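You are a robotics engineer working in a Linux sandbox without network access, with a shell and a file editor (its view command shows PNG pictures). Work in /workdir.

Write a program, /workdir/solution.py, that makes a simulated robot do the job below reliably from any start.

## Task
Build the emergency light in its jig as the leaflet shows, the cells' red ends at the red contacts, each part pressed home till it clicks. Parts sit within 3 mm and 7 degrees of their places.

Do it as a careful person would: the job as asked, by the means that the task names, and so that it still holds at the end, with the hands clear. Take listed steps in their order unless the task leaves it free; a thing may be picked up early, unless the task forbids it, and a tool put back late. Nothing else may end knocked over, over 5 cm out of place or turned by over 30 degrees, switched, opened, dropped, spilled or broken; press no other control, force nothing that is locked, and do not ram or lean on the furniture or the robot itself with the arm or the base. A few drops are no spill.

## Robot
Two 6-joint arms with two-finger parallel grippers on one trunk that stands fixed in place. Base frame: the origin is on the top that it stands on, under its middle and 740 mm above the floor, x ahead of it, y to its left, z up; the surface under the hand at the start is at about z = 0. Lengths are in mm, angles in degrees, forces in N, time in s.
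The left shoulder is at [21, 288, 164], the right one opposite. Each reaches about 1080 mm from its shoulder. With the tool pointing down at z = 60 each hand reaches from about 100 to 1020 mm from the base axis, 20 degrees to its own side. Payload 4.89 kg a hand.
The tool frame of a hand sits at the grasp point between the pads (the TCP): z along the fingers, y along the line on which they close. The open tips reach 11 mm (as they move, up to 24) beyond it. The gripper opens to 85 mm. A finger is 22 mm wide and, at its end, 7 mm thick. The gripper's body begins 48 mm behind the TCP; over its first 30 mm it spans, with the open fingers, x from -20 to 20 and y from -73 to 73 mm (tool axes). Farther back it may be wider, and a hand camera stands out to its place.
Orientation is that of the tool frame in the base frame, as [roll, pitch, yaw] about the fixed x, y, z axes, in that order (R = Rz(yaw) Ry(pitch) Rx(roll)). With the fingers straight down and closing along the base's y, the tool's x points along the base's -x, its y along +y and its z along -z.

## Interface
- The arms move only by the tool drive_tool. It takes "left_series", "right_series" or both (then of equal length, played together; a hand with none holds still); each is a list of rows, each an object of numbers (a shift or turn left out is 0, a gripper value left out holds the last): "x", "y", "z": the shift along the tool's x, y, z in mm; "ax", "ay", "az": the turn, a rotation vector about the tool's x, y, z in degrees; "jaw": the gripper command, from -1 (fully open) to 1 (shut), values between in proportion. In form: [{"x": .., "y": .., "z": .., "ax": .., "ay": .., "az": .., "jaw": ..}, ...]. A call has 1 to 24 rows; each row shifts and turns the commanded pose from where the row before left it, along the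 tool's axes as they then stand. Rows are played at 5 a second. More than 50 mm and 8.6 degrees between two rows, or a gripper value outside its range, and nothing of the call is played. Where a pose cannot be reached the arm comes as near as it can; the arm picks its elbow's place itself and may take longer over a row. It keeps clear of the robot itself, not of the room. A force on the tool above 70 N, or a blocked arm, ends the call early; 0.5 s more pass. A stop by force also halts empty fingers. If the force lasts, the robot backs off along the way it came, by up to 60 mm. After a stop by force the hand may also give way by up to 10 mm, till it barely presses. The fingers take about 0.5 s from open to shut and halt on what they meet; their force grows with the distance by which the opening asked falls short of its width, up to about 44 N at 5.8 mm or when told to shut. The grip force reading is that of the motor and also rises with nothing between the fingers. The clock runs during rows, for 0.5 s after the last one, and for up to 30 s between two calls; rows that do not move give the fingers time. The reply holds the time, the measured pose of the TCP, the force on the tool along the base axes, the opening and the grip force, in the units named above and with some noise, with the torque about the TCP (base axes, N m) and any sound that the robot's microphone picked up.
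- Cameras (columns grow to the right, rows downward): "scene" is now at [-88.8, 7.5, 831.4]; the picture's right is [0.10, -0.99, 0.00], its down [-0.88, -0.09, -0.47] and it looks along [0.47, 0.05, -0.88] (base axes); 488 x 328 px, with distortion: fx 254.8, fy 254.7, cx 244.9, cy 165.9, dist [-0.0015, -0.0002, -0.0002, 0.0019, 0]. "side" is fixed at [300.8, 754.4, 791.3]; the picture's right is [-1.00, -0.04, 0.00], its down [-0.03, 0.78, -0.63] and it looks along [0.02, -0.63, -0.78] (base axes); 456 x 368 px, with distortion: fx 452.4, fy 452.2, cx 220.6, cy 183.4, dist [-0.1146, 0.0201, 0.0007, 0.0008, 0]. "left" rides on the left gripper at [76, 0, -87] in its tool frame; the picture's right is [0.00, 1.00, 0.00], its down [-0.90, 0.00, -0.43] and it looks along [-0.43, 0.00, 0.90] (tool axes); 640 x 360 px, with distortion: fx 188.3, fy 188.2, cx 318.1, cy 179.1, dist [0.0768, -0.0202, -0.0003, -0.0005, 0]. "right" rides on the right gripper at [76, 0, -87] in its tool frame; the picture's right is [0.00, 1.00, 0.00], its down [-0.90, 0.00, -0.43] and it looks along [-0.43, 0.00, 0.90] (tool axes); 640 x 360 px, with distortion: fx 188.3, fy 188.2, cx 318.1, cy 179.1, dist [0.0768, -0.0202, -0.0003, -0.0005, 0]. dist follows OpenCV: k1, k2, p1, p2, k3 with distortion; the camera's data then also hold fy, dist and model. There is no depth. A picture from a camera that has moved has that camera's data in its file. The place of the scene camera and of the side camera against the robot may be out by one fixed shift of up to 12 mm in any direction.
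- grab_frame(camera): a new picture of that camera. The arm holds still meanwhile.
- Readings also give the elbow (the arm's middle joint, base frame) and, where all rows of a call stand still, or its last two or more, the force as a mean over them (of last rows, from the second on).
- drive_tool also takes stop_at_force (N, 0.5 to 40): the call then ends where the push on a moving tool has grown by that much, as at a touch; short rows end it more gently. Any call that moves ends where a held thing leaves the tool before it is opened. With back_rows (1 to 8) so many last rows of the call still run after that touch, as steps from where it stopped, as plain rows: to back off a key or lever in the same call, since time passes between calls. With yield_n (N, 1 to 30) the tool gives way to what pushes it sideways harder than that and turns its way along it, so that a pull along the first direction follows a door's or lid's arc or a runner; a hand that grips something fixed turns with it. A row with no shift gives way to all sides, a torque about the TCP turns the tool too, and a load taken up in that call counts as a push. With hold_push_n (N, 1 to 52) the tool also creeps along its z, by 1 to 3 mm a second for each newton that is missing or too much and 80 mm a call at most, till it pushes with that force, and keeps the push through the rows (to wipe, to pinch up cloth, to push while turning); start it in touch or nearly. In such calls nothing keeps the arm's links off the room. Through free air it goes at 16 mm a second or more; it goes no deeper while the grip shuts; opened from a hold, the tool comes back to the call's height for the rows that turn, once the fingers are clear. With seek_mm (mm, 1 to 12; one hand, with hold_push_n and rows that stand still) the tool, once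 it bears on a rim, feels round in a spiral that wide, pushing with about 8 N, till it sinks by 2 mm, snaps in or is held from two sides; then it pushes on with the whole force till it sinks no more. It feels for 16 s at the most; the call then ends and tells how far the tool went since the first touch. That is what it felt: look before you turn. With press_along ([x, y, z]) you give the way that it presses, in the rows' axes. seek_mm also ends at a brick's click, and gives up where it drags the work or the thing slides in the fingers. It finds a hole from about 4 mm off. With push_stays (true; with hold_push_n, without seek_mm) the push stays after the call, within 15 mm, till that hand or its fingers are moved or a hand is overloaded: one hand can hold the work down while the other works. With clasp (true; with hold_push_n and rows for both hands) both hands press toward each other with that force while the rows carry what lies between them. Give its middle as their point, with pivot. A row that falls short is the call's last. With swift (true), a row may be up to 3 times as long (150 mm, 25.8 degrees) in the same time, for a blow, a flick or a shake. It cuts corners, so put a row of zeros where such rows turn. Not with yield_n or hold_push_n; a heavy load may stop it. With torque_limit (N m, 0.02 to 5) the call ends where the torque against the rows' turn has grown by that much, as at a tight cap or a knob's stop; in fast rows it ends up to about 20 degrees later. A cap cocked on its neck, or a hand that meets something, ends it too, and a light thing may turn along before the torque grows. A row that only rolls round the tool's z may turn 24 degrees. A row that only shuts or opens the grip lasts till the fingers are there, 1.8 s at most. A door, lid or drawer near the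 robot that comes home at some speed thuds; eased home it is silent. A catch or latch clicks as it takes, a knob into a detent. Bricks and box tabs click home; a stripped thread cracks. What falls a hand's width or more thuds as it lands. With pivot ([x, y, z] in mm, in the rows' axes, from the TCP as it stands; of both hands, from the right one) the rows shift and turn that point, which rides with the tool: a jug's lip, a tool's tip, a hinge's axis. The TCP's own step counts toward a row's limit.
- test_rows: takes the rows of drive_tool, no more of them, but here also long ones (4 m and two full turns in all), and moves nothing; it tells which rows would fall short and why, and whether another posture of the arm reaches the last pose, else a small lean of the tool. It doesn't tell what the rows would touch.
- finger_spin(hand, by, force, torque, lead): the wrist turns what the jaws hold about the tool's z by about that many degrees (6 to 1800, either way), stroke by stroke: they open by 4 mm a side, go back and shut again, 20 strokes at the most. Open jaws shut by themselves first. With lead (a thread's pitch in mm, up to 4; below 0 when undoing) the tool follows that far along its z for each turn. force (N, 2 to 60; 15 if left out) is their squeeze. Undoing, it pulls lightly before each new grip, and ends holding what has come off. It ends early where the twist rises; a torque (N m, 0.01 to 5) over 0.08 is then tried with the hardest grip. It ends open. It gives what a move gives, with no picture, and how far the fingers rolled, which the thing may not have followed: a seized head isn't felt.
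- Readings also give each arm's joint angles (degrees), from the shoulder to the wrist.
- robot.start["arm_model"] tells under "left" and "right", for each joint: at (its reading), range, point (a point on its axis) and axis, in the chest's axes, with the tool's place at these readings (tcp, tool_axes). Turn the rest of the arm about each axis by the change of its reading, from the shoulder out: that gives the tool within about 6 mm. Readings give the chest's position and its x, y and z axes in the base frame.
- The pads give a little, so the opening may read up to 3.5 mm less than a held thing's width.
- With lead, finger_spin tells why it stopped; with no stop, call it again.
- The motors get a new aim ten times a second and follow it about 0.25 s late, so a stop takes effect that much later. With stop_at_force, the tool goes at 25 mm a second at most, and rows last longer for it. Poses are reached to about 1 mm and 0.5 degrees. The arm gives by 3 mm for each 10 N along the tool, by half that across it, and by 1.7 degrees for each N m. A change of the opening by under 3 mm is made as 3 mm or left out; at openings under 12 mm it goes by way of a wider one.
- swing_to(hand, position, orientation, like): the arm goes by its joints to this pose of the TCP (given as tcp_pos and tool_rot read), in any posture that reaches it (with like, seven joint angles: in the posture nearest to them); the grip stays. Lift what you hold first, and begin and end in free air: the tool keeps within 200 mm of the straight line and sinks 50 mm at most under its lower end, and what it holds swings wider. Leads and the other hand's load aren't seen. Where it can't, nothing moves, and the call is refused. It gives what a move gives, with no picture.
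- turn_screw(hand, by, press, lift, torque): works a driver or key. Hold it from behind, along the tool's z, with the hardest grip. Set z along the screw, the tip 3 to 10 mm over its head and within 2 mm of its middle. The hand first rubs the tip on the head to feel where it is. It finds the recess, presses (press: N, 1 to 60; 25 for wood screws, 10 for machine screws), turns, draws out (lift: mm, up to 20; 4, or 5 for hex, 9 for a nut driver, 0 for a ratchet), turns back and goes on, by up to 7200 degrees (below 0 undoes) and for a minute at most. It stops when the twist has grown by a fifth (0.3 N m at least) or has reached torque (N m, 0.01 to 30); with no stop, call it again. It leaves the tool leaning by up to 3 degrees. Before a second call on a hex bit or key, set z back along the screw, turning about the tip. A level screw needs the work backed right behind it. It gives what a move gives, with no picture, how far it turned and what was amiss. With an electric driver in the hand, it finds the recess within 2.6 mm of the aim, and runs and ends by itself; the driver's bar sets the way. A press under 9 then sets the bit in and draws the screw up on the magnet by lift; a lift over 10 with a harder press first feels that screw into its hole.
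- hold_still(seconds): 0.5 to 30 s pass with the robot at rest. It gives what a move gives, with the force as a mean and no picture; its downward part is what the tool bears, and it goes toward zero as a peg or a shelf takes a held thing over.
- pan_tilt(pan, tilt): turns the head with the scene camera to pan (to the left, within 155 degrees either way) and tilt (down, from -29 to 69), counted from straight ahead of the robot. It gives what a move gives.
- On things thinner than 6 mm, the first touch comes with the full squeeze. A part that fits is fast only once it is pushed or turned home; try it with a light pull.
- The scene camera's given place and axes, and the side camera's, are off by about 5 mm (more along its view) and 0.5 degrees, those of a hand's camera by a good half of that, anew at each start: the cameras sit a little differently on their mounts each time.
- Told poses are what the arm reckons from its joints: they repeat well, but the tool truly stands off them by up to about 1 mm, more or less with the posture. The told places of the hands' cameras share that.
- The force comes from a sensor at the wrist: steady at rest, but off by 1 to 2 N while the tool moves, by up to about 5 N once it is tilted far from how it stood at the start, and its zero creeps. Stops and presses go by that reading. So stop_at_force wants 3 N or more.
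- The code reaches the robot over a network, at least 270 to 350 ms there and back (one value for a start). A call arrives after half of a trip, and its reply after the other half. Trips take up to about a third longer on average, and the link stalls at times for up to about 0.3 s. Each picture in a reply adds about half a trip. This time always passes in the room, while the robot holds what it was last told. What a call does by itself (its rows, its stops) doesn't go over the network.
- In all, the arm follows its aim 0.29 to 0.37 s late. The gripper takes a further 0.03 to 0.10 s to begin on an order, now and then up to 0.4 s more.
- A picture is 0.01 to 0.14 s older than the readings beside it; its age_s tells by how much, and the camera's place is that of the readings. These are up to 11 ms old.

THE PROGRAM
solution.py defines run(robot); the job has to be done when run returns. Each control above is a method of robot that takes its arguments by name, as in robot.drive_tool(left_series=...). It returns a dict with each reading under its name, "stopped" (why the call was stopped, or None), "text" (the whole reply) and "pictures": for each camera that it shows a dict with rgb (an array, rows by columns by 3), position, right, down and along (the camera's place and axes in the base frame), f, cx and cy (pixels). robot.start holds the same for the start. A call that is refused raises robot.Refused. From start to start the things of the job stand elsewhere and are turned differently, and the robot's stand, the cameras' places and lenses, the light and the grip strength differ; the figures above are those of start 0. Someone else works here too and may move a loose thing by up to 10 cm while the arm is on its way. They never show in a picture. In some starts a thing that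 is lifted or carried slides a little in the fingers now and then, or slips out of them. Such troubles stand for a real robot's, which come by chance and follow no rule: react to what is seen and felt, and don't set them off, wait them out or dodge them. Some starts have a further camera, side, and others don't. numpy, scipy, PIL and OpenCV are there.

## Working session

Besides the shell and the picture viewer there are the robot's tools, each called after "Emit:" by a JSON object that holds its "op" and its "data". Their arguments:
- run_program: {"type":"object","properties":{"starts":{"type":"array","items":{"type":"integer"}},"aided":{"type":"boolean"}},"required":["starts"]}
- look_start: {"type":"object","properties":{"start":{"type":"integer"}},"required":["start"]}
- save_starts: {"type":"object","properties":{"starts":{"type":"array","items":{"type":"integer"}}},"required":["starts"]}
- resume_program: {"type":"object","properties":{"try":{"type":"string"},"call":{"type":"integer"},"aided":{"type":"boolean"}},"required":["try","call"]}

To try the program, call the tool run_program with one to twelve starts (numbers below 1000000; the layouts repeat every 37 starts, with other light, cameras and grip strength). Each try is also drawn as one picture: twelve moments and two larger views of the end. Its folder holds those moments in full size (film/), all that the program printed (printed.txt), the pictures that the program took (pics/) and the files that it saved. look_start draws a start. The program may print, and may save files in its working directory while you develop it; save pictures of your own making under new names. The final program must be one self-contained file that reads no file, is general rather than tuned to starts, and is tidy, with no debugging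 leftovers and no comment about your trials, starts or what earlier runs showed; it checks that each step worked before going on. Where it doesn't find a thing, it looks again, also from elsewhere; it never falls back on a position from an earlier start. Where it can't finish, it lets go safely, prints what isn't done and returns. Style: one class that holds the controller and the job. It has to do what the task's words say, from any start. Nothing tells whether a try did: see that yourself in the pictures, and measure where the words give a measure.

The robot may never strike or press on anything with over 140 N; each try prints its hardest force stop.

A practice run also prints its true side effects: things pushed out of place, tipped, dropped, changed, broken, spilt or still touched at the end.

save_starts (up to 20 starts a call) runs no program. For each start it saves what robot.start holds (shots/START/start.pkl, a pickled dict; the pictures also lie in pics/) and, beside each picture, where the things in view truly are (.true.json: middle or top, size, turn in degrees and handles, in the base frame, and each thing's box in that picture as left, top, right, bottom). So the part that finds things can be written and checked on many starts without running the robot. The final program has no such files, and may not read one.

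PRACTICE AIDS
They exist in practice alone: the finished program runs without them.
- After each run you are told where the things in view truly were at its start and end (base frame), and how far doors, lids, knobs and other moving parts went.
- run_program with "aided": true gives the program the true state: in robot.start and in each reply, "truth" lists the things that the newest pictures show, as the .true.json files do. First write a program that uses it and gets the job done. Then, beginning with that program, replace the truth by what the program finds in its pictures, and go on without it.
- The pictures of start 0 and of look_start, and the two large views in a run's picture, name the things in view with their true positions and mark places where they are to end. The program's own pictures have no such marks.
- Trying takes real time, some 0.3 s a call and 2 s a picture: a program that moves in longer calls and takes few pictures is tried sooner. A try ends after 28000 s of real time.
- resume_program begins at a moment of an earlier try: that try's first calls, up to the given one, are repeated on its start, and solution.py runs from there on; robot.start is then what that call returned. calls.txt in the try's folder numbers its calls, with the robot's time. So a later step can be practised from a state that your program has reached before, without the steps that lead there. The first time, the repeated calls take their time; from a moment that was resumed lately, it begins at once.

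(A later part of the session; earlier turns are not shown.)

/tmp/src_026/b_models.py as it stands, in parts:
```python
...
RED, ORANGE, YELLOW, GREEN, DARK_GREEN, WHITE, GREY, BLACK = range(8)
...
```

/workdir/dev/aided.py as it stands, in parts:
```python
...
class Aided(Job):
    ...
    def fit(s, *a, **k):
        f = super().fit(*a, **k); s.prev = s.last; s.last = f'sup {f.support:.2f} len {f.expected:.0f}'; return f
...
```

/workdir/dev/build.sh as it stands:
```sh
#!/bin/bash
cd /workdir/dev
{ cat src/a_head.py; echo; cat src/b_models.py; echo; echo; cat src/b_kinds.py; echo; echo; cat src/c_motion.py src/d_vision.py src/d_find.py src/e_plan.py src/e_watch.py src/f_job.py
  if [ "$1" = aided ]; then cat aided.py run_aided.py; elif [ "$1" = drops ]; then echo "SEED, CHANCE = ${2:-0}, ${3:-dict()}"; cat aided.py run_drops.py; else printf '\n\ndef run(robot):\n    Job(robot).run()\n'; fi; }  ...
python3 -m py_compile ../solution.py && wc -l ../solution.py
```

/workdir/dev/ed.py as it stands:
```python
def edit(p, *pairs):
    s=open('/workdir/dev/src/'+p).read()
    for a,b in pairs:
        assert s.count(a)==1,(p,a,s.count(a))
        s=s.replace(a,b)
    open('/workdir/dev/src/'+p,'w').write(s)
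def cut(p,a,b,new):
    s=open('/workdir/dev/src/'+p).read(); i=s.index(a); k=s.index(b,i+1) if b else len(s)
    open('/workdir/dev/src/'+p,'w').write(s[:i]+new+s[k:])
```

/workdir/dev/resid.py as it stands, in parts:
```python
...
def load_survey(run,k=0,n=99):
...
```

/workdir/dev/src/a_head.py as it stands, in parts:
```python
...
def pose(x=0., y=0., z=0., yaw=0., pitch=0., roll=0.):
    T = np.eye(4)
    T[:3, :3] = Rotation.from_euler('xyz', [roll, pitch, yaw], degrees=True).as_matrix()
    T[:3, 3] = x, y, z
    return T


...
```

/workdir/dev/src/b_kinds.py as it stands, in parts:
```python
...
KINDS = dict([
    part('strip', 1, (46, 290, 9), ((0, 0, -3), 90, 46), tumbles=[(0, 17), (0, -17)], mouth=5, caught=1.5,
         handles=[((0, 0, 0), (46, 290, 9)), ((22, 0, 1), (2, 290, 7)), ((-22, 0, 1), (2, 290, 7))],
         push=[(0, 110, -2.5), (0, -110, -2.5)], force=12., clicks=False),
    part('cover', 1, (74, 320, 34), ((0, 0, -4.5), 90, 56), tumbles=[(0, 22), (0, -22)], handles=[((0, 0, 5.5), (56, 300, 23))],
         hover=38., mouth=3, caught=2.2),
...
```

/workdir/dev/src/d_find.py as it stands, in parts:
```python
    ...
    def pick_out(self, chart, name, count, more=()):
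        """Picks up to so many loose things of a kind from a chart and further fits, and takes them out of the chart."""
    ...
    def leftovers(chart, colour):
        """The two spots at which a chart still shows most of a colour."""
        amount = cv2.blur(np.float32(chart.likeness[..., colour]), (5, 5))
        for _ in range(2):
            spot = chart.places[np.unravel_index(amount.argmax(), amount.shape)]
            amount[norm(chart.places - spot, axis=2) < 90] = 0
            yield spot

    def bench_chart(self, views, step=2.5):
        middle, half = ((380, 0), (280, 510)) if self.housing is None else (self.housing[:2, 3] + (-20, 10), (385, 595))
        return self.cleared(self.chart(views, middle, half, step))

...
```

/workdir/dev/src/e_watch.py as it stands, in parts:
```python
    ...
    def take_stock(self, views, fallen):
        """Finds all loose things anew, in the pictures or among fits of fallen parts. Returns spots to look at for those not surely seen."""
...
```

Emit:
{"op": "run_program", "data": {"starts": [19,28,34,35,36], "aided": true}}

```text
start 19: the program crashed; ended at 42 s after 27 calls; force stops 0; side effects: none; picture: runs/032_start19/film.png
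truly, at the start (base frame, mm): white led strip middle [158.0, 118.0, 5.0], turned 98.0 degrees; green cell middle [403.0, -191.0, 7.0], turned 32.0 degrees; green cell middle [279.0, -224.0, 13.0], turned -103.0 degrees; green cell middle [471.0, -204.0, 7.0], turned -67.0 degrees; charger board middle [391.0, 467.0, 9.0], turned 155.0 degrees; red fuse middle [375.0, 337.0, 6.0], turned 163.0 degrees; terminal block middle [418.0, 296.0, 9.0], turned -84.0 degrees; cable grommet middle [284.0, 344.0, 6.0], turned -137.0 degrees; opal dome middle [166.0, -88.0, 7.0], turned 4.0 degrees; opal dome middle [196.0, -238.0, 7.0], turned 33.0 degrees; pilot cap middle [383.0, -284.0, 7.0], turned 65.0 degrees; clear cover middle [418.0, 58.0, 17.0], turned -89.0 degrees; emergency light leaflet middle [583.0, 115.0, 133.0], turned -93.0 degrees; cell rest middle [278.0, -225.0, 6.0], turned -103.0 degrees; fuse stand middle [295.0, 400.0, 6.0], turned -90.0 degrees; emergency light housing middle [300.0, 70.0, 21.0], turned -90.0 degrees
truly, at the end (base frame, mm): white led strip middle [158.0, 118.0, 5.0], turned 98.0 degrees; green cell middle [403.0, -191.0, 7.0], turned 32.0 degrees; green cell middle [279.0, -224.0, 13.0], turned -103.0 degrees; green cell middle [471.0, -204.0, 7.0], turned -67.0 degrees; charger board middle [391.0, 467.0, 9.0], turned 155.0 degrees; red fuse middle [375.0, 337.0, 6.0], turned 163.0 degrees; terminal block middle [418.0, 296.0, 9.0], turned -84.0 degrees; cable grommet middle [148.0, 367.0, 6.0], turned 7.0 degrees; cable grommet middle [284.0, 344.0, 6.0], turned -137.0 degrees; opal dome middle [166.0, -88.0, 7.0], turned 4.0 degrees; opal dome middle [196.0, -238.0, 7.0], turned 33.0 degrees; pilot cap middle [383.0,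 -284.0, 7.0], turned 65.0 degrees; clear cover middle [418.0, 58.0, 17.0], turned -89.0 degrees; fuse stand middle [295.0, 400.0, 6.0], turned -90.0 degrees; cell rest middle [278.0, -225.0, 6.0], turned -103.0 degrees
Traceback (most recent call last):
  File "solution.py", line 1624, in run
    job = Aided(robot); job.run(); job.note('cpu', time.process_time())
                        ~~~~~~~^^
  File "solution.py", line 1530, in run
    self.step(left[0][0], pose(*left[0][1]))
    ~~~~~~~~~^^^^^^^^^^^^^^^^^^^^^^^^^^^^^^^
  File "solution.py", line 1501, in step
    self.survey(closely=attempt > 1)
    ~~~~~~~~~~~^^^^^^^^^^^^^^^^^^^^^
  File "solution.py", line 1115, in survey
    if self.take_stock(views, fallen) or closely:
       ~~~~~~~~~~~~~~~^^^^^^^^^^^^^^^
  File "solution.py", line 1586, in take_stock
    sure = super().take_stock(views, ih); s.note("STOCK", len(views), len(sure), [(t.name, np.round(t.pose[:3, 3]).astype(int).tolist()) for t in s.things if not t.seated]); return sure
  File "solution.py", line 1100, in take_stock
    unsure += [kind] * (sum(fit.merit > .9 for fit in fits) < wanted)
              ~~~~~~~^~~~~~~~~~~~~~~~~~~~~~~~~~~~~~~~~~~~~~~~~~~~~~~~
TypeError: can't multiply sequence by non-int of type 'numpy.bool'

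start 28: the program crashed; ended at 47 s after 30 calls; force stops 0; side effects: none; picture: runs/032_start28/film.png
truly, at the start (base frame, mm): white led strip middle [161.0, 11.0, 5.0], turned 125.0 degrees; green cell middle [387.0, -317.0, 13.0], turned -92.0 degrees; green cell middle [507.0, -389.0, 7.0], turned -28.0 degrees; green cell middle [373.0, -459.0, 7.0], turned 125.0 degrees; charger board middle [250.0, 287.0, 9.0], turned -39.0 degrees; red fuse middle [518.0, 205.0, 6.0], turned -91.0 degrees; terminal block middle [357.0, 144.0, 9.0], turned 95.0 degrees; cable grommet middle [170.0, -177.0, 6.0], turned 110.0 degrees; cable grommet middle [94.0, 195.0, 6.0], turned -33.0 degrees; opal dome middle [451.0, -249.0, 7.0], turned 37.0 degrees; opal dome middle [219.0, -163.0, 7.0], turned 113.0 degrees; clear cover middle [455.0, -6.0, 17.0], turned -89.0 degrees; emergency light leaflet middle [630.0, -101.0, 133.0], turned -87.0 degrees; cell rest middle [385.0, -360.0, 6.0], turned -92.0 degrees; emergency light housing middle [350.0, -80.0, 21.0], turned -90.0 degrees; fuse stand middle [345.0, 250.0, 6.0], turned -90.0 degrees
truly, at the end (base frame, mm): white led strip middle [161.0, 11.0, 5.0], turned 125.0 degrees; green cell middle [387.0, -317.0, 13.0], turned -92.0 degrees; green cell middle [507.0, -389.0, 7.0], turned -28.0 degrees; green cell middle [373.0, -459.0, 7.0], turned 125.0 degrees; charger board middle [250.0, 287.0, 9.0], turned -39.0 degrees; red fuse middle [518.0, 205.0, 6.0], turned -91.0 degrees; terminal block middle [357.0, 144.0, 9.0], turned 95.0 degrees; cable grommet middle [170.0, -177.0, 6.0], turned 110.0 degrees; cable grommet middle [94.0, 195.0, 6.0], turned -33.0 degrees; opal dome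 middle [451.0, -249.0, 7.0], turned 37.0 degrees; opal dome middle [219.0, -163.0, 7.0], turned 113.0 degrees; clear cover middle [455.0, -6.0, 17.0], turned -89.0 degrees; cell rest middle [385.0, -360.0, 6.0], turned -92.0 degrees
Traceback (most recent call last):
  File "solution.py", line 1624, in run
    job = Aided(robot); job.run(); job.note('cpu', time.process_time())
                        ~~~~~~~^^
  File "solution.py", line 1530, in run
    self.step(left[0][0], pose(*left[0][1]))
    ~~~~~~~~~^^^^^^^^^^^^^^^^^^^^^^^^^^^^^^^
  File "solution.py", line 1501, in step
    self.survey(closely=attempt > 1)
    ~~~~~~~~~~~^^^^^^^^^^^^^^^^^^^^^
  File "solution.py", line 1115, in survey
    if self.take_stock(views, fallen) or closely:
       ~~~~~~~~~~~~~~~^^^^^^^^^^^^^^^
  File "solution.py", line 1586, in take_stock
    sure = super().take_stock(views, ih); s.note("STOCK", len(views), len(sure), [(t.name, np.round(t.pose[:3, 3]).astype(int).tolist()) for t in s.things if not t.seated]); return sure
  File "solution.py", line 1100, in take_stock
    unsure += [kind] * (sum(fit.merit > .9 for fit in fits) < wanted)
              ~~~~~~~^~~~~~~~~~~~~~~~~~~~~~~~~~~~~~~~~~~~~~~~~~~~~~~~
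TypeError: can't multiply sequence by non-int of type 'numpy.bool'

start 34: the program crashed; ended at 58 s after 34 calls; force stops 0; side effects: none; picture: runs/032_start34/film.png
truly, at the start (base frame, mm): white led strip middle [193.0, -226.0, 5.0], turned -61.0 degrees; green cell middle [382.0, -218.0, 13.0], turned -86.0 degrees; green cell middle [385.0, -260.0, 13.0], turned -86.0 degrees; green cell middle [504.0, -256.0, 7.0], turned 52.0 degrees; charger board middle [202.0, -41.0, 9.0], turned 2.0 degrees; red fuse middle [205.0, 316.0, 6.0], turned -33.0 degrees; terminal block middle [115.0, 302.0, 9.0], turned 21.0 degrees; cable grommet middle [257.0, 210.0, 6.0], turned 134.0 degrees; cable grommet middle [475.0, 328.0, 6.0], turned 86.0 degrees; opal dome middle [487.0, -198.0, 7.0], turned 13.0 degrees; opal dome middle [244.0, 60.0, 7.0], turned 60.0 degrees; pilot cap middle [308.0, -273.0, 7.0], turned 172.0 degrees; clear cover middle [473.0, 32.0, 17.0], turned -91.0 degrees; emergency light leaflet middle [633.0, 39.0, 133.0], turned -90.0 degrees; cell rest middle [385.0, -261.0, 6.0], turned -86.0 degrees; emergency light housing middle [350.0, 20.0, 21.0], turned -90.0 degrees
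truly, at the end (base frame, mm): white led strip middle [193.0, -226.0, 5.0], turned -61.0 degrees; green cell middle [382.0, -218.0, 13.0], turned -86.0 degrees; green cell middle [385.0, -260.0, 13.0], turned -86.0 degrees; green cell middle [504.0, -256.0, 7.0], turned 52.0 degrees; charger board middle [202.0, -41.0, 9.0], turned 2.0 degrees; red fuse middle [205.0, 316.0, 6.0], turned -33.0 degrees; terminal block middle [115.0, 302.0, 9.0], turned 21.0 degrees; cable grommet middle [257.0, 210.0, 6.0], turned 134.0 degrees; cable grommet middle [475.0, 328.0, 6.0], turned 86.0 degrees; opal dome middle [487.0, -198.0, 7.0], turned 13.0 degrees; opal dome middle [244.0, 60.0, 7.0], turned 60.0 degrees; clear cover middle [473.0, 32.0, 17.0], turned -91.0 degrees; cell rest middle [385.0, -261.0, 6.0], turned -86.0 degrees; fuse stand middle [345.0, 350.0, 6.0], turned -90.0 degrees
Traceback (most recent call last):
  File "solution.py", line 1624, in run
    job = Aided(robot); job.run(); job.note('cpu', time.process_time())
                        ~~~~~~~^^
  File "solution.py", line 1530, in run
    self.step(left[0][0], pose(*left[0][1]))
    ~~~~~~~~~^^^^^^^^^^^^^^^^^^^^^^^^^^^^^^^
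  File "solution.py", line 1501, in step
    self.survey(closely=attempt > 1)
    ~~~~~~~~~~~^^^^^^^^^^^^^^^^^^^^^
  File "solution.py", line 1115, in survey
    if self.take_stock(views, fallen) or closely:
       ~~~~~~~~~~~~~~~^^^^^^^^^^^^^^^
  File "solution.py", line 1586, in take_stock
    sure = super().take_stock(views, ih); s.note("STOCK", len(views), len(sure), [(t.name, np.round(t.pose[:3, 3]).astype(int).tolist()) for t in s.things if not t.seated]); return sure
  File "solution.py", line 1100, in take_stock
    unsure += [kind] * (sum(fit.merit > .9 for fit in fits) < wanted)
              ~~~~~~~^~~~~~~~~~~~~~~~~~~~~~~~~~~~~~~~~~~~~~~~~~~~~~~~
TypeError: can't multiply sequence by non-int of type 'numpy.bool'

start 35: the program crashed; ended at 53 s after 34 calls; force stops 0; side effects: none; picture: runs/032_start35/film.png
truly, at the start (base frame, mm): white led strip middle [254.0, -22.0, 5.0], turned -95.0 degrees; green cell middle [310.0, -240.0, 13.0], turned -78.0 degrees; green cell middle [401.0, -211.0, 7.0], turned 162.0 degrees; green cell middle [478.0, -312.0, 7.0], turned -5.0 degrees; charger board middle [254.0, 358.0, 9.0], turned 39.0 degrees; red fuse middle [324.0, 227.0, 6.0], turned 158.0 degrees; terminal block middle [244.0, 228.0, 9.0], turned -32.0 degrees; cable grommet middle [448.0, 373.0, 6.0], turned -89.0 degrees; cable grommet middle [234.0, 156.0, 6.0], turned 6.0 degrees; opal dome middle [225.0, -226.0, 7.0], turned 102.0 degrees; opal dome middle [181.0, 17.0, 7.0], turned 23.0 degrees; pilot cap middle [487.0, -139.0, 7.0], turned -95.0 degrees; clear cover middle [455.0, 71.0, 17.0], turned -92.0 degrees; emergency light leaflet middle [644.0, 51.0, 133.0], turned -91.0 degrees; fuse stand middle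 [345.0, 350.0, 6.0], turned -90.0 degrees; emergency light housing middle [350.0, 20.0, 21.0], turned -90.0 degrees
truly, at the end (base frame, mm): white led strip middle [254.0, -22.0, 5.0], turned -95.0 degrees; green cell middle [310.0, -240.0, 13.0], turned -78.0 degrees; green cell middle [401.0, -211.0, 7.0], turned 162.0 degrees; green cell middle [478.0, -312.0, 7.0], turned -5.0 degrees; charger board middle [254.0, 358.0, 9.0], turned 39.0 degrees; red fuse middle [324.0, 227.0, 6.0], turned 158.0 degrees; terminal block middle [244.0, 228.0, 9.0], turned -32.0 degrees; cable grommet middle [448.0, 373.0, 6.0], turned -89.0 degrees; cable grommet middle [234.0, 156.0, 6.0], turned 6.0 degrees; opal dome middle [225.0, -226.0, 7.0], turned 102.0 degrees; opal dome middle [181.0, 17.0, 7.0], turned 23.0 degrees; clear cover middle [455.0, 71.0, 17.0], turned -92.0 degrees; cell rest middle [319.0, -281.0, 6.0], turned -78.0 degrees; fuse stand middle [345.0, 350.0, 6.0], turned -90.0 degrees
Traceback (most recent call last):
  File "solution.py", line 1624, in run
    job = Aided(robot); job.run(); job.note('cpu', time.process_time())
                        ~~~~~~~^^
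  File "solution.py", line 1530, in run
    self.step(left[0][0], pose(*left[0][1]))
    ~~~~~~~~~^^^^^^^^^^^^^^^^^^^^^^^^^^^^^^^
  File "solution.py", line 1501, in step
    self.survey(closely=attempt > 1)
    ~~~~~~~~~~~^^^^^^^^^^^^^^^^^^^^^
  File "solution.py", line 1115, in survey
    if self.take_stock(views, fallen) or closely:
       ~~~~~~~~~~~~~~~^^^^^^^^^^^^^^^
  File "solution.py", line 1586, in take_stock
    sure = super().take_stock(views, ih); s.note("STOCK", len(views), len(sure), [(t.name, np.round(t.pose[:3, 3]).astype(int).tolist()) for t in s.things if not t.seated]); return sure
  File "solution.py", line 1100, in take_stock
    unsure += [kind] * (sum(fit.merit > .9 for fit in fits) < wanted)
              ~~~~~~~^~~~~~~~~~~~~~~~~~~~~~~~~~~~~~~~~~~~~~~~~~~~~~~~
TypeError: can't multiply sequence by non-int of type 'numpy.bool'

start 36: the program crashed; ended at 54 s after 34 calls; force stops 0; side effects: none; picture: runs/032_start36/film.png
truly, at the start (base frame, mm): white led strip middle [243.0, 50.0, 5.0], turned -93.0 degrees; green cell middle [174.0, -137.0, 7.0], turned -139.0 degrees; green cell middle [390.0, -305.0, 13.0], turned -103.0 degrees; green cell middle [302.0, -300.0, 7.0], turned 6.0 degrees; charger board middle [163.0, 44.0, 9.0], turned -136.0 degrees; red fuse middle [176.0, 241.0, 6.0], turned -128.0 degrees; terminal block middle [290.0, 407.0, 9.0], turned 62.0 degrees; cable grommet middle [325.0, 274.0, 6.0], turned 7.0 degrees; cable grommet middle [399.0, 287.0, 6.0], turned -39.0 degrees; opal dome middle [252.0, -401.0, 7.0], turned 73.0 degrees; opal dome middle [522.0, -230.0, 7.0], turned -114.0 degrees; pilot cap middle [229.0, -122.0, 7.0], turned 150.0 degrees; clear cover middle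 [465.0, 23.0, 17.0], turned -91.0 degrees; emergency light leaflet middle [636.0, 137.0, 133.0], turned -93.0 degrees; cell rest middle [390.0, -305.0, 6.0], turned -102.0 degrees; emergency light housing middle [350.0, 20.0, 21.0], turned -90.0 degrees
truly, at the end (base frame, mm): white led strip middle [243.0, 50.0, 5.0], turned -93.0 degrees; green cell middle [174.0, -137.0, 7.0], turned -139.0 degrees; green cell middle [390.0, -305.0, 13.0], turned -103.0 degrees; green cell middle [302.0, -300.0, 7.0], turned 6.0 degrees; charger board middle [163.0, 44.0, 9.0], turned -136.0 degrees; red fuse middle [176.0, 241.0, 6.0], turned -128.0 degrees; terminal block middle [290.0, 407.0, 9.0], turned 62.0 degrees; cable grommet middle [325.0, 274.0, 6.0], turned 7.0 degrees; cable grommet middle [399.0, 287.0, 6.0], turned -39.0 degrees; opal dome middle [252.0, -401.0, 7.0], turned 73.0 degrees; opal dome middle [522.0, -230.0, 7.0], turned -114.0 degrees; pilot cap middle [229.0, -122.0, 7.0], turned 150.0 degrees; clear cover middle [465.0, 23.0, 17.0], turned -91.0 degrees; cell rest middle [390.0, -305.0, 6.0], turned -102.0 degrees; fuse stand middle [345.0, 350.0, 6.0], turned -90.0 degrees
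Traceback (most recent call last):
  File "solution.py", line 1624, in run
    job = Aided(robot); job.run(); job.note('cpu', time.process_time())
                        ~~~~~~~^^
  File "solution.py", line 1530, in run
    self.step(left[0][0], pose(*left[0][1]))
    ~~~~~~~~~^^^^^^^^^^^^^^^^^^^^^^^^^^^^^^^
  File "solution.py", line 1501, in step
    self.survey(closely=attempt > 1)
    ~~~~~~~~~~~^^^^^^^^^^^^^^^^^^^^^
  File "solution.py", line 1115, in survey
    if self.take_stock(views, fallen) or closely:
       ~~~~~~~~~~~~~~~^^^^^^^^^^^^^^^
  File "solution.py", line 1586, in take_stock
    sure = super().take_stock(views, ih); s.note("STOCK", len(views), len(sure), [(t.name, np.round(t.pose[:3, 3]).astype(int).tolist()) for t in s.things if not t.seated]); return sure
  File "solution.py", line 1100, in take_stock
    unsure += [kind] * (sum(fit.merit > .9 for fit in fits) < wanted)
              ~~~~~~~^~~~~~~~~~~~~~~~~~~~~~~~~~~~~~~~~~~~~~~~~~~~~~~~
TypeError: can't multiply sequence by non-int of type 'numpy.bool'
```

```bash
cd /workdir/dev; export OMP_NUM_THREADS=1; cat > /tmp/e.py <<'EOF'
exec(open('ed.py').read())
edit('e_watch.py',
 ('''            unsure += [kind] * (sum(fit.merit > .9 for fit in fits) < wanted)
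''','''            if sum(fit.merit > .9 for fit in fits) < wanted:
                unsure.append(kind)
'''))
EOF
python3 - < /tmp/e.py; cat > /tmp/x.py <<'EOF'
exec(open('resid.py').read())
j,views,truth=load_survey('027_start28',0)
print(j.take_stock(views,{n:[] for n in KINDS})); print([(t.name,t.pose[:3,3].round().tolist()) for t in j.things])
j,views,truth=load_survey('027_start28',0)
ch=j.bench_chart(views)
for n in ('strip','cover','board','cell','terminal','dome'): j.pick_out(ch,n,KINDS[n].count)
for c in (RED,BLACK,GREEN,WHITE): print(c,list(j.leftovers(ch,c)))
EOF
python3 - < /tmp/x.py; ./build.sh aided
```

```text
[]
[('strip', [157.0, 10.0, 4.0]), ('cover', [455.0, -8.0, 17.0]), ('board', [249.0, 289.0, 9.0]), ('cell', [371.0, -460.0, 7.0]), ('cell', [503.0, -391.0, 7.0]), ('cell', [386.0, -318.0, 13.0]), ('terminal', [357.0, 144.0, 9.0]), ('dome', [450.0, -250.0, 7.0]), ('dome', [218.0, -164.0, 7.0]), ('fuse', [517.0, 205.0, 6.0]), ('rest', [384.0, -362.0, 6.0]), ('stand', [344.0, 252.0, 6.0]), ('grommet', [170.0, -179.0, 6.0]), ('grommet', [93.0, 196.0, 6.0]), ('cap', [265.0, -300.0, 7.0])]
0 [array([524.25, 206.55,  10.  ]), array([639.25, 114.05,  10.  ])]
7 [array([ 94.25, 196.55,  10.  ]), array([ 169.25, -178.45,   10.  ])]
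3 [array([ 264.25, -298.45,   10.  ]), array([ -48.25, -428.45,   10.  ])]
5 [array([639.25, 114.05,  10.  ]), array([ 389.25, -350.95,   10.  ])]
1625 ../solution.py
```

Emit:
{"op": "run_program", "data": {"starts": [19,28,34,35,36], "aided": true}}

```text
start 19: the program ran to its end; ended at 4876 s after 7660 calls; force stops 0; side effects: none; picture: runs/033_start19/film.png
truly, at the start (base frame, mm): white led strip middle [158.0, 118.0, 5.0], turned 98.0 degrees; green cell middle [403.0, -191.0, 7.0], turned 32.0 degrees; green cell middle [279.0, -224.0, 13.0], turned -103.0 degrees; green cell middle [471.0, -204.0, 7.0], turned -67.0 degrees; charger board middle [391.0, 467.0, 9.0], turned 155.0 degrees; red fuse middle [375.0, 337.0, 6.0], turned 163.0 degrees; terminal block middle [418.0, 296.0, 9.0], turned -84.0 degrees; cable grommet middle [284.0, 344.0, 6.0], turned -137.0 degrees; opal dome middle [166.0, -88.0, 7.0], turned 4.0 degrees; opal dome middle [196.0, -238.0, 7.0], turned 33.0 degrees; pilot cap middle [383.0, -284.0, 7.0], turned 65.0 degrees; clear cover middle [418.0, 58.0, 17.0], turned -89.0 degrees; emergency light leaflet middle [583.0, 115.0, 133.0], turned -93.0 degrees; cell rest middle [278.0, -225.0, 6.0], turned -103.0 degrees; fuse stand middle [295.0, 400.0, 6.0], turned -90.0 degrees; emergency light housing middle [300.0, 70.0, 21.0], turned -90.0 degrees
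truly, at the end (base frame, mm): white led strip middle [158.0, 118.0, 5.0], turned 98.0 degrees; green cell middle [403.0, -191.0, 7.0], turned 32.0 degrees; green cell middle [279.0, -224.0, 13.0], turned -103.0 degrees; green cell middle [471.0, -204.0, 7.0], turned -67.0 degrees; charger board middle [391.0, 467.0, 9.0], turned 155.0 degrees; red fuse middle [375.0, 337.0, 6.0], turned 163.0 degrees; terminal block middle [418.0, 296.0, 9.0], turned -84.0 degrees; cable grommet middle [148.0, 367.0, 6.0], turned 7.0 degrees; cable grommet middle [300.0, 229.0, 15.0], turned -89.0 degrees; opal dome middle [166.0, -88.0, 7.0], turned 4.0 degrees; opal dome middle [196.0, -238.0, 7.0], turned 33.0 degrees; pilot cap middle [383.0, -284.0, 7.0], turned 65.0 degrees; clear cover middle [418.0, 58.0, 17.0], turned -89.0 degrees; fuse stand middle [295.0, 400.0, 6.0], turned -90.0 degrees; cell rest middle [278.0, -225.0, 6.0], turned -103.0 degrees
Trying again: there is no place to put the grommet down.
Trying again: there is no place to put the grommet down.
Trying again: there is no place to put the grommet down.
Trying again: there is no place to put the grommet down.
Trying again: there is no place to put the grommet down.
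Trying again: there is no place to put the grommet down.
Trying again: there is no place to put the grommet down.
Trying again: there is no place to put the grommet down.
Trying again: there is no place to put the grommet down.
Stopped: the grommet could not be fitted. Not fitted: grommet, board, fuse, terminal, cell, cell, cell, strip, cap, dome, dome, cover.
While clearing the hands: there is no place to put the grommet down.

start 28: the program ran to its end; ended at 704 s after 432 calls; force stops 0; side effects: none; picture: runs/033_start28/film.png
truly, at the start (base frame, mm): white led strip middle [161.0, 11.0, 5.0], turned 125.0 degrees; green cell middle [387.0, -317.0, 13.0], turned -92.0 degrees; green cell middle [507.0, -389.0, 7.0], turned -28.0 degrees; green cell middle [373.0, -459.0, 7.0], turned 125.0 degrees; charger board middle [250.0, 287.0, 9.0], turned -39.0 degrees; red fuse middle [518.0, 205.0, 6.0], turned -91.0 degrees; terminal block middle [357.0, 144.0, 9.0], turned 95.0 degrees; cable grommet middle [170.0, -177.0, 6.0], turned 110.0 degrees; cable grommet middle [94.0, 195.0, 6.0], turned -33.0 degrees; opal dome middle [451.0, -249.0, 7.0], turned 37.0 degrees; opal dome middle [219.0, -163.0, 7.0], turned 113.0 degrees; clear cover middle [455.0, -6.0, 17.0], turned -89.0 degrees; emergency light leaflet middle [630.0, -101.0, 133.0], turned -87.0 degrees; cell rest middle [385.0, -360.0, 6.0], turned -92.0 degrees; emergency light housing middle [350.0, -80.0, 21.0], turned -90.0 degrees; fuse stand middle [345.0, 250.0, 6.0], turned -90.0 degrees
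truly, at the end (base frame, mm): white led strip middle [350.0, -79.0, 37.0], turned 90.0 degrees; green cell middle [349.0, -114.0, 15.0], turned -90.0 degrees; green cell middle [349.0, -146.0, 15.0], turned -90.0 degrees; green cell middle [349.0, -178.0, 15.0], turned -90.0 degrees; charger board middle [349.0, -57.0, 17.0], turned -90.0 degrees; red fuse middle [349.0, -7.0, 17.0], turned 90.0 degrees; terminal block middle [349.0, 27.0, 13.0], turned 90.0 degrees; cable grommet middle [349.0, -238.0, 15.0], turned 89.0 degrees; cable grommet middle [349.0, 79.0, 15.0], turned -90.0 degrees; opal dome middle [350.0, -149.0, 41.0], turned 36.0 degrees; opal dome middle [350.0, -9.0, 41.0], turned 82.0 degrees; pilot cap middle [350.0, -79.0, 41.0], turned -86.0 degrees; clear cover middle [349.0, -79.0, 37.0], turned -90.0 degrees; cell rest middle [385.0, -360.0, 6.0], turned -92.0 degrees
The emergency light is built.

start 34: the program ran to its end; ended at 999 s after 563 calls; force stops 0; side effects: none; picture: runs/033_start34/film.png
truly, at the start (base frame, mm): white led strip middle [193.0, -226.0, 5.0], turned -61.0 degrees; green cell middle [382.0, -218.0, 13.0], turned -86.0 degrees; green cell middle [385.0, -260.0, 13.0], turned -86.0 degrees; green cell middle [504.0, -256.0, 7.0], turned 52.0 degrees; charger board middle [202.0, -41.0, 9.0], turned 2.0 degrees; red fuse middle [205.0, 316.0, 6.0], turned -33.0 degrees; terminal block middle [115.0, 302.0, 9.0], turned 21.0 degrees; cable grommet middle [257.0, 210.0, 6.0], turned 134.0 degrees; cable grommet middle [475.0, 328.0, 6.0], turned 86.0 degrees; opal dome middle [487.0, -198.0, 7.0], turned 13.0 degrees; opal dome middle [244.0, 60.0, 7.0], turned 60.0 degrees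; pilot cap middle [308.0, -273.0, 7.0], turned 172.0 degrees; clear cover middle [473.0, 32.0, 17.0], turned -91.0 degrees; emergency light leaflet middle [633.0, 39.0, 133.0], turned -90.0 degrees; cell rest middle [385.0, -261.0, 6.0], turned -86.0 degrees; emergency light housing middle [350.0, 20.0, 21.0], turned -90.0 degrees
truly, at the end (base frame, mm): white led strip middle [349.0, 19.0, 37.0], turned -90.0 degrees; green cell middle [350.0, -16.0, 15.0], turned -90.0 degrees; green cell middle [350.0, -48.0, 15.0], turned -90.0 degrees; green cell middle [350.0, -80.0, 15.0], turned -91.0 degrees; charger board middle [350.0, 41.0, 17.0], turned -90.0 degrees; red fuse middle [350.0, 91.0, 16.0], turned 90.0 degrees; terminal block middle [350.0, 125.0, 13.0], turned 90.0 degrees; cable grommet middle [350.0, 178.0, 15.0], turned -92.0 degrees; cable grommet middle [350.0, -139.0, 15.0], turned 90.0 degrees; opal dome middle [349.0, -51.0, 41.0], turned 13.0 degrees; opal dome middle [349.0, 89.0, 41.0], turned 90.0 degrees; pilot cap middle [349.0, 19.0, 41.0], turned 172.0 degrees; clear cover middle [350.0, 19.0, 37.0], turned -90.0 degrees; cell rest middle [385.0, -260.0, 6.0], turned -86.0 degrees; fuse stand middle [345.0, 350.0, 6.0], turned -90.0 degrees
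Trying again: the right hand was stopped on its way.
The emergency light is built.

start 35: the program ran to its end; ended at 715 s after 459 calls; force stops 0; side effects: none; picture: runs/033_start35/film.png
truly, at the start (base frame, mm): white led strip middle [254.0, -22.0, 5.0], turned -95.0 degrees; green cell middle [310.0, -240.0, 13.0], turned -78.0 degrees; green cell middle [401.0, -211.0, 7.0], turned 162.0 degrees; green cell middle [478.0, -312.0, 7.0], turned -5.0 degrees; charger board middle [254.0, 358.0, 9.0], turned 39.0 degrees; red fuse middle [324.0, 227.0, 6.0], turned 158.0 degrees; terminal block middle [244.0, 228.0, 9.0], turned -32.0 degrees; cable grommet middle [448.0, 373.0, 6.0], turned -89.0 degrees; cable grommet middle [234.0, 156.0, 6.0], turned 6.0 degrees; opal dome middle [225.0, -226.0, 7.0], turned 102.0 degrees; opal dome middle [181.0, 17.0, 7.0], turned 23.0 degrees; pilot cap middle [487.0, -139.0, 7.0], turned -95.0 degrees; clear cover middle [455.0, 71.0, 17.0], turned -92.0 degrees; emergency light leaflet middle [644.0, 51.0, 133.0], turned -91.0 degrees; fuse stand middle [345.0, 350.0, 6.0], turned -90.0 degrees; emergency light housing middle [350.0, 20.0, 21.0], turned -90.0 degrees
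truly, at the end (base frame, mm): white led strip middle [349.0, 19.0, 37.0], turned -90.0 degrees; green cell middle [349.0, -48.0, 15.0], turned -90.0 degrees; green cell middle [349.0, -16.0, 15.0], turned -90.0 degrees; green cell middle [349.0, -80.0, 15.0], turned -90.0 degrees; charger board middle [350.0, 41.0, 17.0], turned -90.0 degrees; red fuse middle [350.0, 91.0, 16.0], turned 90.0 degrees; terminal block middle [350.0, 125.0, 13.0], turned -90.0 degrees; cable grommet middle [349.0, -139.0, 15.0], turned 90.0 degrees; cable grommet middle [350.0, 178.0, 15.0], turned -90.0 degrees; opal dome middle [349.0, -51.0, 41.0], turned -143.0 degrees; opal dome middle [349.0, 89.0, 41.0], turned 82.0 degrees; pilot cap middle [349.0, 19.0, 41.0], turned -125.0 degrees; clear cover middle [349.0, 19.0, 37.0], turned -90.0 degrees; cell rest middle [319.0, -281.0, 6.0], turned -78.0 degrees; fuse stand middle [345.0, 350.0, 6.0], turned -90.0 degrees
The emergency light is built.

start 36: the program ran to its end; ended at 937 s after 559 calls; force stops 0; side effects: none; picture: runs/033_start36/film.png
truly, at the start (base frame, mm): white led strip middle [243.0, 50.0, 5.0], turned -93.0 degrees; green cell middle [174.0, -137.0, 7.0], turned -139.0 degrees; green cell middle [390.0, -305.0, 13.0], turned -103.0 degrees; green cell middle [302.0, -300.0, 7.0], turned 6.0 degrees; charger board middle [163.0, 44.0, 9.0], turned -136.0 degrees; red fuse middle [176.0, 241.0, 6.0], turned -128.0 degrees; terminal block middle [290.0, 407.0, 9.0], turned 62.0 degrees; cable grommet middle [325.0, 274.0, 6.0], turned 7.0 degrees; cable grommet middle [399.0, 287.0, 6.0], turned -39.0 degrees; opal dome middle [252.0, -401.0, 7.0], turned 73.0 degrees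; opal dome middle [522.0, -230.0, 7.0], turned -114.0 degrees; pilot cap middle [229.0, -122.0, 7.0], turned 150.0 degrees; clear cover middle [465.0, 23.0, 17.0], turned -91.0 degrees; emergency light leaflet middle [636.0, 137.0, 133.0], turned -93.0 degrees; cell rest middle [390.0, -305.0, 6.0], turned -102.0 degrees; emergency light housing middle [350.0, 20.0, 21.0], turned -90.0 degrees
truly, at the end (base frame, mm): white led strip middle [350.0, 20.0, 37.0], turned -90.0 degrees; green cell middle [351.0, -15.0, 15.0], turned -90.0 degrees; green cell middle [351.0, -79.0, 15.0], turned -90.0 degrees; green cell middle [351.0, -47.0, 15.0], turned -90.0 degrees; charger board middle [351.0, 42.0, 17.0], turned -90.0 degrees; red fuse middle [351.0, 92.0, 16.0], turned 90.0 degrees; terminal block middle [351.0, 126.0, 13.0], turned 90.0 degrees; cable grommet middle [351.0, 178.0, 15.0], turned -89.0 degrees; cable grommet middle [351.0, -139.0, 15.0], turned 90.0 degrees; opal dome middle [350.0, -50.0, 41.0], turned 102.0 degrees; opal dome middle [350.0, 90.0, 41.0], turned -127.0 degrees; pilot cap middle [350.0, 20.0, 41.0], turned -150.0 degrees; clear cover middle [351.0, 20.0, 37.0], turned -90.0 degrees; cell rest middle [390.0, -305.0, 6.0], turned -103.0 degrees; fuse stand middle [345.0, 350.0, 6.0], turned -90.0 degrees
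Trying again: the dome is not where it was.
The emergency light is built.
```

```bash
cat /tmp/ev_all.txt
```

```text
6 grom [-25 -11 4] tilt 90 0 z19|7 grom [-13 11 3] tilt 95 0 z18|13 cap [0 0 1] tilt 90 90 z7|19 dome [0 0 0] tilt 15 None z16|24 dome [0 0 0] tilt 180 None z7|25 dome [0 0 0] tilt 15 None z15|27 dome [1 0 8] tilt 14 180 z15|29 dome [1 0 9] tilt 14 180 z16|33 fuse [0 0 0] tilt 180 None z13|55 dome NOTFOUND [62 31 2] tilt 63 0 flat z44|56 dome NOTFOUND [64 15 -1] tilt 63 0 flat z41|57 dome NOTFOUND [63 44 0] tilt 62 0 flat z42|58 dome NOTFOUND [60 60 4] tilt 61 0 flat z46|59 dome NOTFOUND [62 24 1] tilt 62 0 flat z43|60 dome NOTFOUND [ 72 22 -16] tilt 62 0 flat z26|61 dome NOTFOUND [62 34 1] tilt 62 0 flat z43|92 cap [-1 1 1] tilt 90 90 z7|96 dome [0 0 0] tilt 180 None z7|97 dome [0 0 0] tilt 180 None z7|98 dome [0 0 0] tilt 180 None z7|102 dome [0 0 0] tilt 180 None z7|130 stri [-1 0 4] tilt 28 16 z15|131 stri [-1 0 3] tilt 28 16 z14|132 stri [-1 0 4] tilt 28 16 z15|135 cap [ 0 0 -1] tilt 4 0 z15|138 dome [0 0 0] tilt 180 None z7|144 dome [0 0 0] tilt 180 None z7|149 dome [0 0 0] tilt 180 None z7|151 dome [0 3 0] tilt 91 95 z19|158 fuse [-1 1 1] tilt 108 104 z14|160 fuse NOTFOUND [149 -82 37] tilt 129 104 flat z50|161 fuse NOTFOUND [-217 -62 -7] tilt 90 104 flat z6|162 boar NOTFOUND [163 38 6] tilt 120 0 flat z24|180 grom [1 0 1] tilt 0 0 z10|185 cap [0 1 1] tilt 90 90 z7|186 cap [0 0 1] tilt 90 90 z7|189 grom [ 47 -29 6] tilt 106 0 z21|190 grom [-24 -11 4] tilt 92 0 z19|202 cap [1 0 1] tilt 90 90 z7|203 grom [-16 12 3] tilt 100 0 z18|207 term [23 47 0] tilt 0 0 flat z9|210 dome [0 0 0] tilt 180 None z7|211 dome [0 0 0] tilt 180 None z7|233 fuse NOTFOUND [-229 -83 46] tilt 4 90 flat z52|234 fuse NOTFOUND [-229 -80 47] tilt 4 90 flat z53|235 fuse NOTFOUND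 [-229 -77 47] tilt 5 90 flat z53|236 term NOTFOUND [107 94 -4] tilt 89 90 flat z16|245 cell [0 1 2] tilt 0 7 z15|252 dome [0 1 2] tilt 86 90 z17
```

```bash
cd /workdir/dev; grep -n -A14 "HOME grommet" /workdir/runs/033_start19/log.txt | cut -c1-220; tail -8 /workdir/runs/033_start19/log.txt | cut -c1-200; sed -n 76,100p /workdir/runs/033_start19/calls.txt; ls /workdir/runs/033_start19/v*.pkl | tail -3
```

```text
76: 142.2 HOME grommet True
77- 142.2 STEP
78- 142.2 look 16 check_leaflet
79- 145.8     l 6 [239.3, 365.2, 96.3] [179.9, -35.1, -179.7] F [1.1, 0.6, 0.5] w 85.2
80- 145.8 look 17 inspect
81- 145.8 look 18 inspect
82- 145.8 INSPECT grommet [ 0.4 -0.7 -0. ] -0.2 tilt 90 sup 0.97 len 167 flat [148. 366.   6.] mytilt 90
83- 149.4     l 1 [239.3, 365.2, 96.2] [179.9, -35.1, -179.7] F [1.4, 1.1, 0.5] w 32.0
84- 152.0     l 6 [185.2, 371.0, 54.1] [-179.9, -52.1, -173.6] F [1.2, 1.6, 1.1] w 32.0
85- 152.0 look 19 locate
86- 152.0 LOCATE grommet [ 0.2 -0.6 -0. ] -0.3 tilt 90 sup 0.92 len 191
87- 155.7     l 10 [158.1, 368.0, 25.4] [-179.9, -52.2, -173.1] F [1.4, 1.9, 1.2] w 32.0
88- 157.1     l 1 [158.0, 367.9, 25.4] [-180.0, -51.9, -173.1] F [1.3, 1.6, 0.6] w 20.1
89- 158.6     l 6 [158.4, 367.9, 29.8] [-180.0, -51.8, -173.1] F [1.3, 1.3, 0.4] w 20.1 left hand out of reach, approached as far as the arm can: row 1 (row 1: the arm would meet the robot's body; short by 5.0 mm and 0.0
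90- 158.6 TAKE grommet ('left', 5, 52, 3) False 201 True
       SETBACK there is no place to put the grommet down
4867.4     l 2 [158.3, 367.9, 29.9] [180.0, -51.9, -173.1] F [1.4, 1.9, -0.8] w 20.1
4868.9     l 10 [158.2, 367.8, 25.3] [-179.9, -51.9, -173.1] F [1.1, 2.0, 0.3] w 20.1 stopped in row 4 (left hand): the force on the tool changed by as much as was asked; the commanded pose now lies o
4868.9 GAP 25.3
4870.3     l 1 [158.2, 367.8, 25.3] [180.0, -51.9, -173.1] F [1.2, 1.8, -0.7] w 26.0
4872.2     l 4 [184.7, 371.0, 54.4] [180.0, -51.9, -173.1] F [1.2, 1.9, -0.6] w 26.0
4876.2     l 13 [420.3, 400.0, 429.8] [-179.9, -0.1, 179.9] F [-0.5, 0.4, -0.9] w 26.0
4876.2 cpu 2367.049983127
76 137.4 s drive_tool
77 138.9 s drive_tool
78 140.2 s drive_tool
79 142.2 s drive_tool
80 142.6 s grab_frame
81 143.5 s test_rows
82 145.8 s drive_tool
83 146.0 s grab_frame
84 146.8 s grab_frame
85 149.4 s drive_tool
86 149.8 s test_rows
87 152.0 s drive_tool
88 152.4 s grab_frame
89 155.7 s drive_tool
90 157.1 s drive_tool
91 157.4 s test_rows
92 158.6 s drive_tool
93 159.0 s test_rows
94 159.4 s test_rows
95 159.7 s test_rows
96 160.3 s test_rows
97 160.6 s test_rows
98 161.0 s test_rows
99 161.5 s test_rows
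100 161.9 s test_rows
/workdir/runs/033_start19/v017_inspect_grommet.pkl
/workdir/runs/033_start19/v018_inspect_grommet.pkl
/workdir/runs/033_start19/v019_locate_grommet.pkl
```

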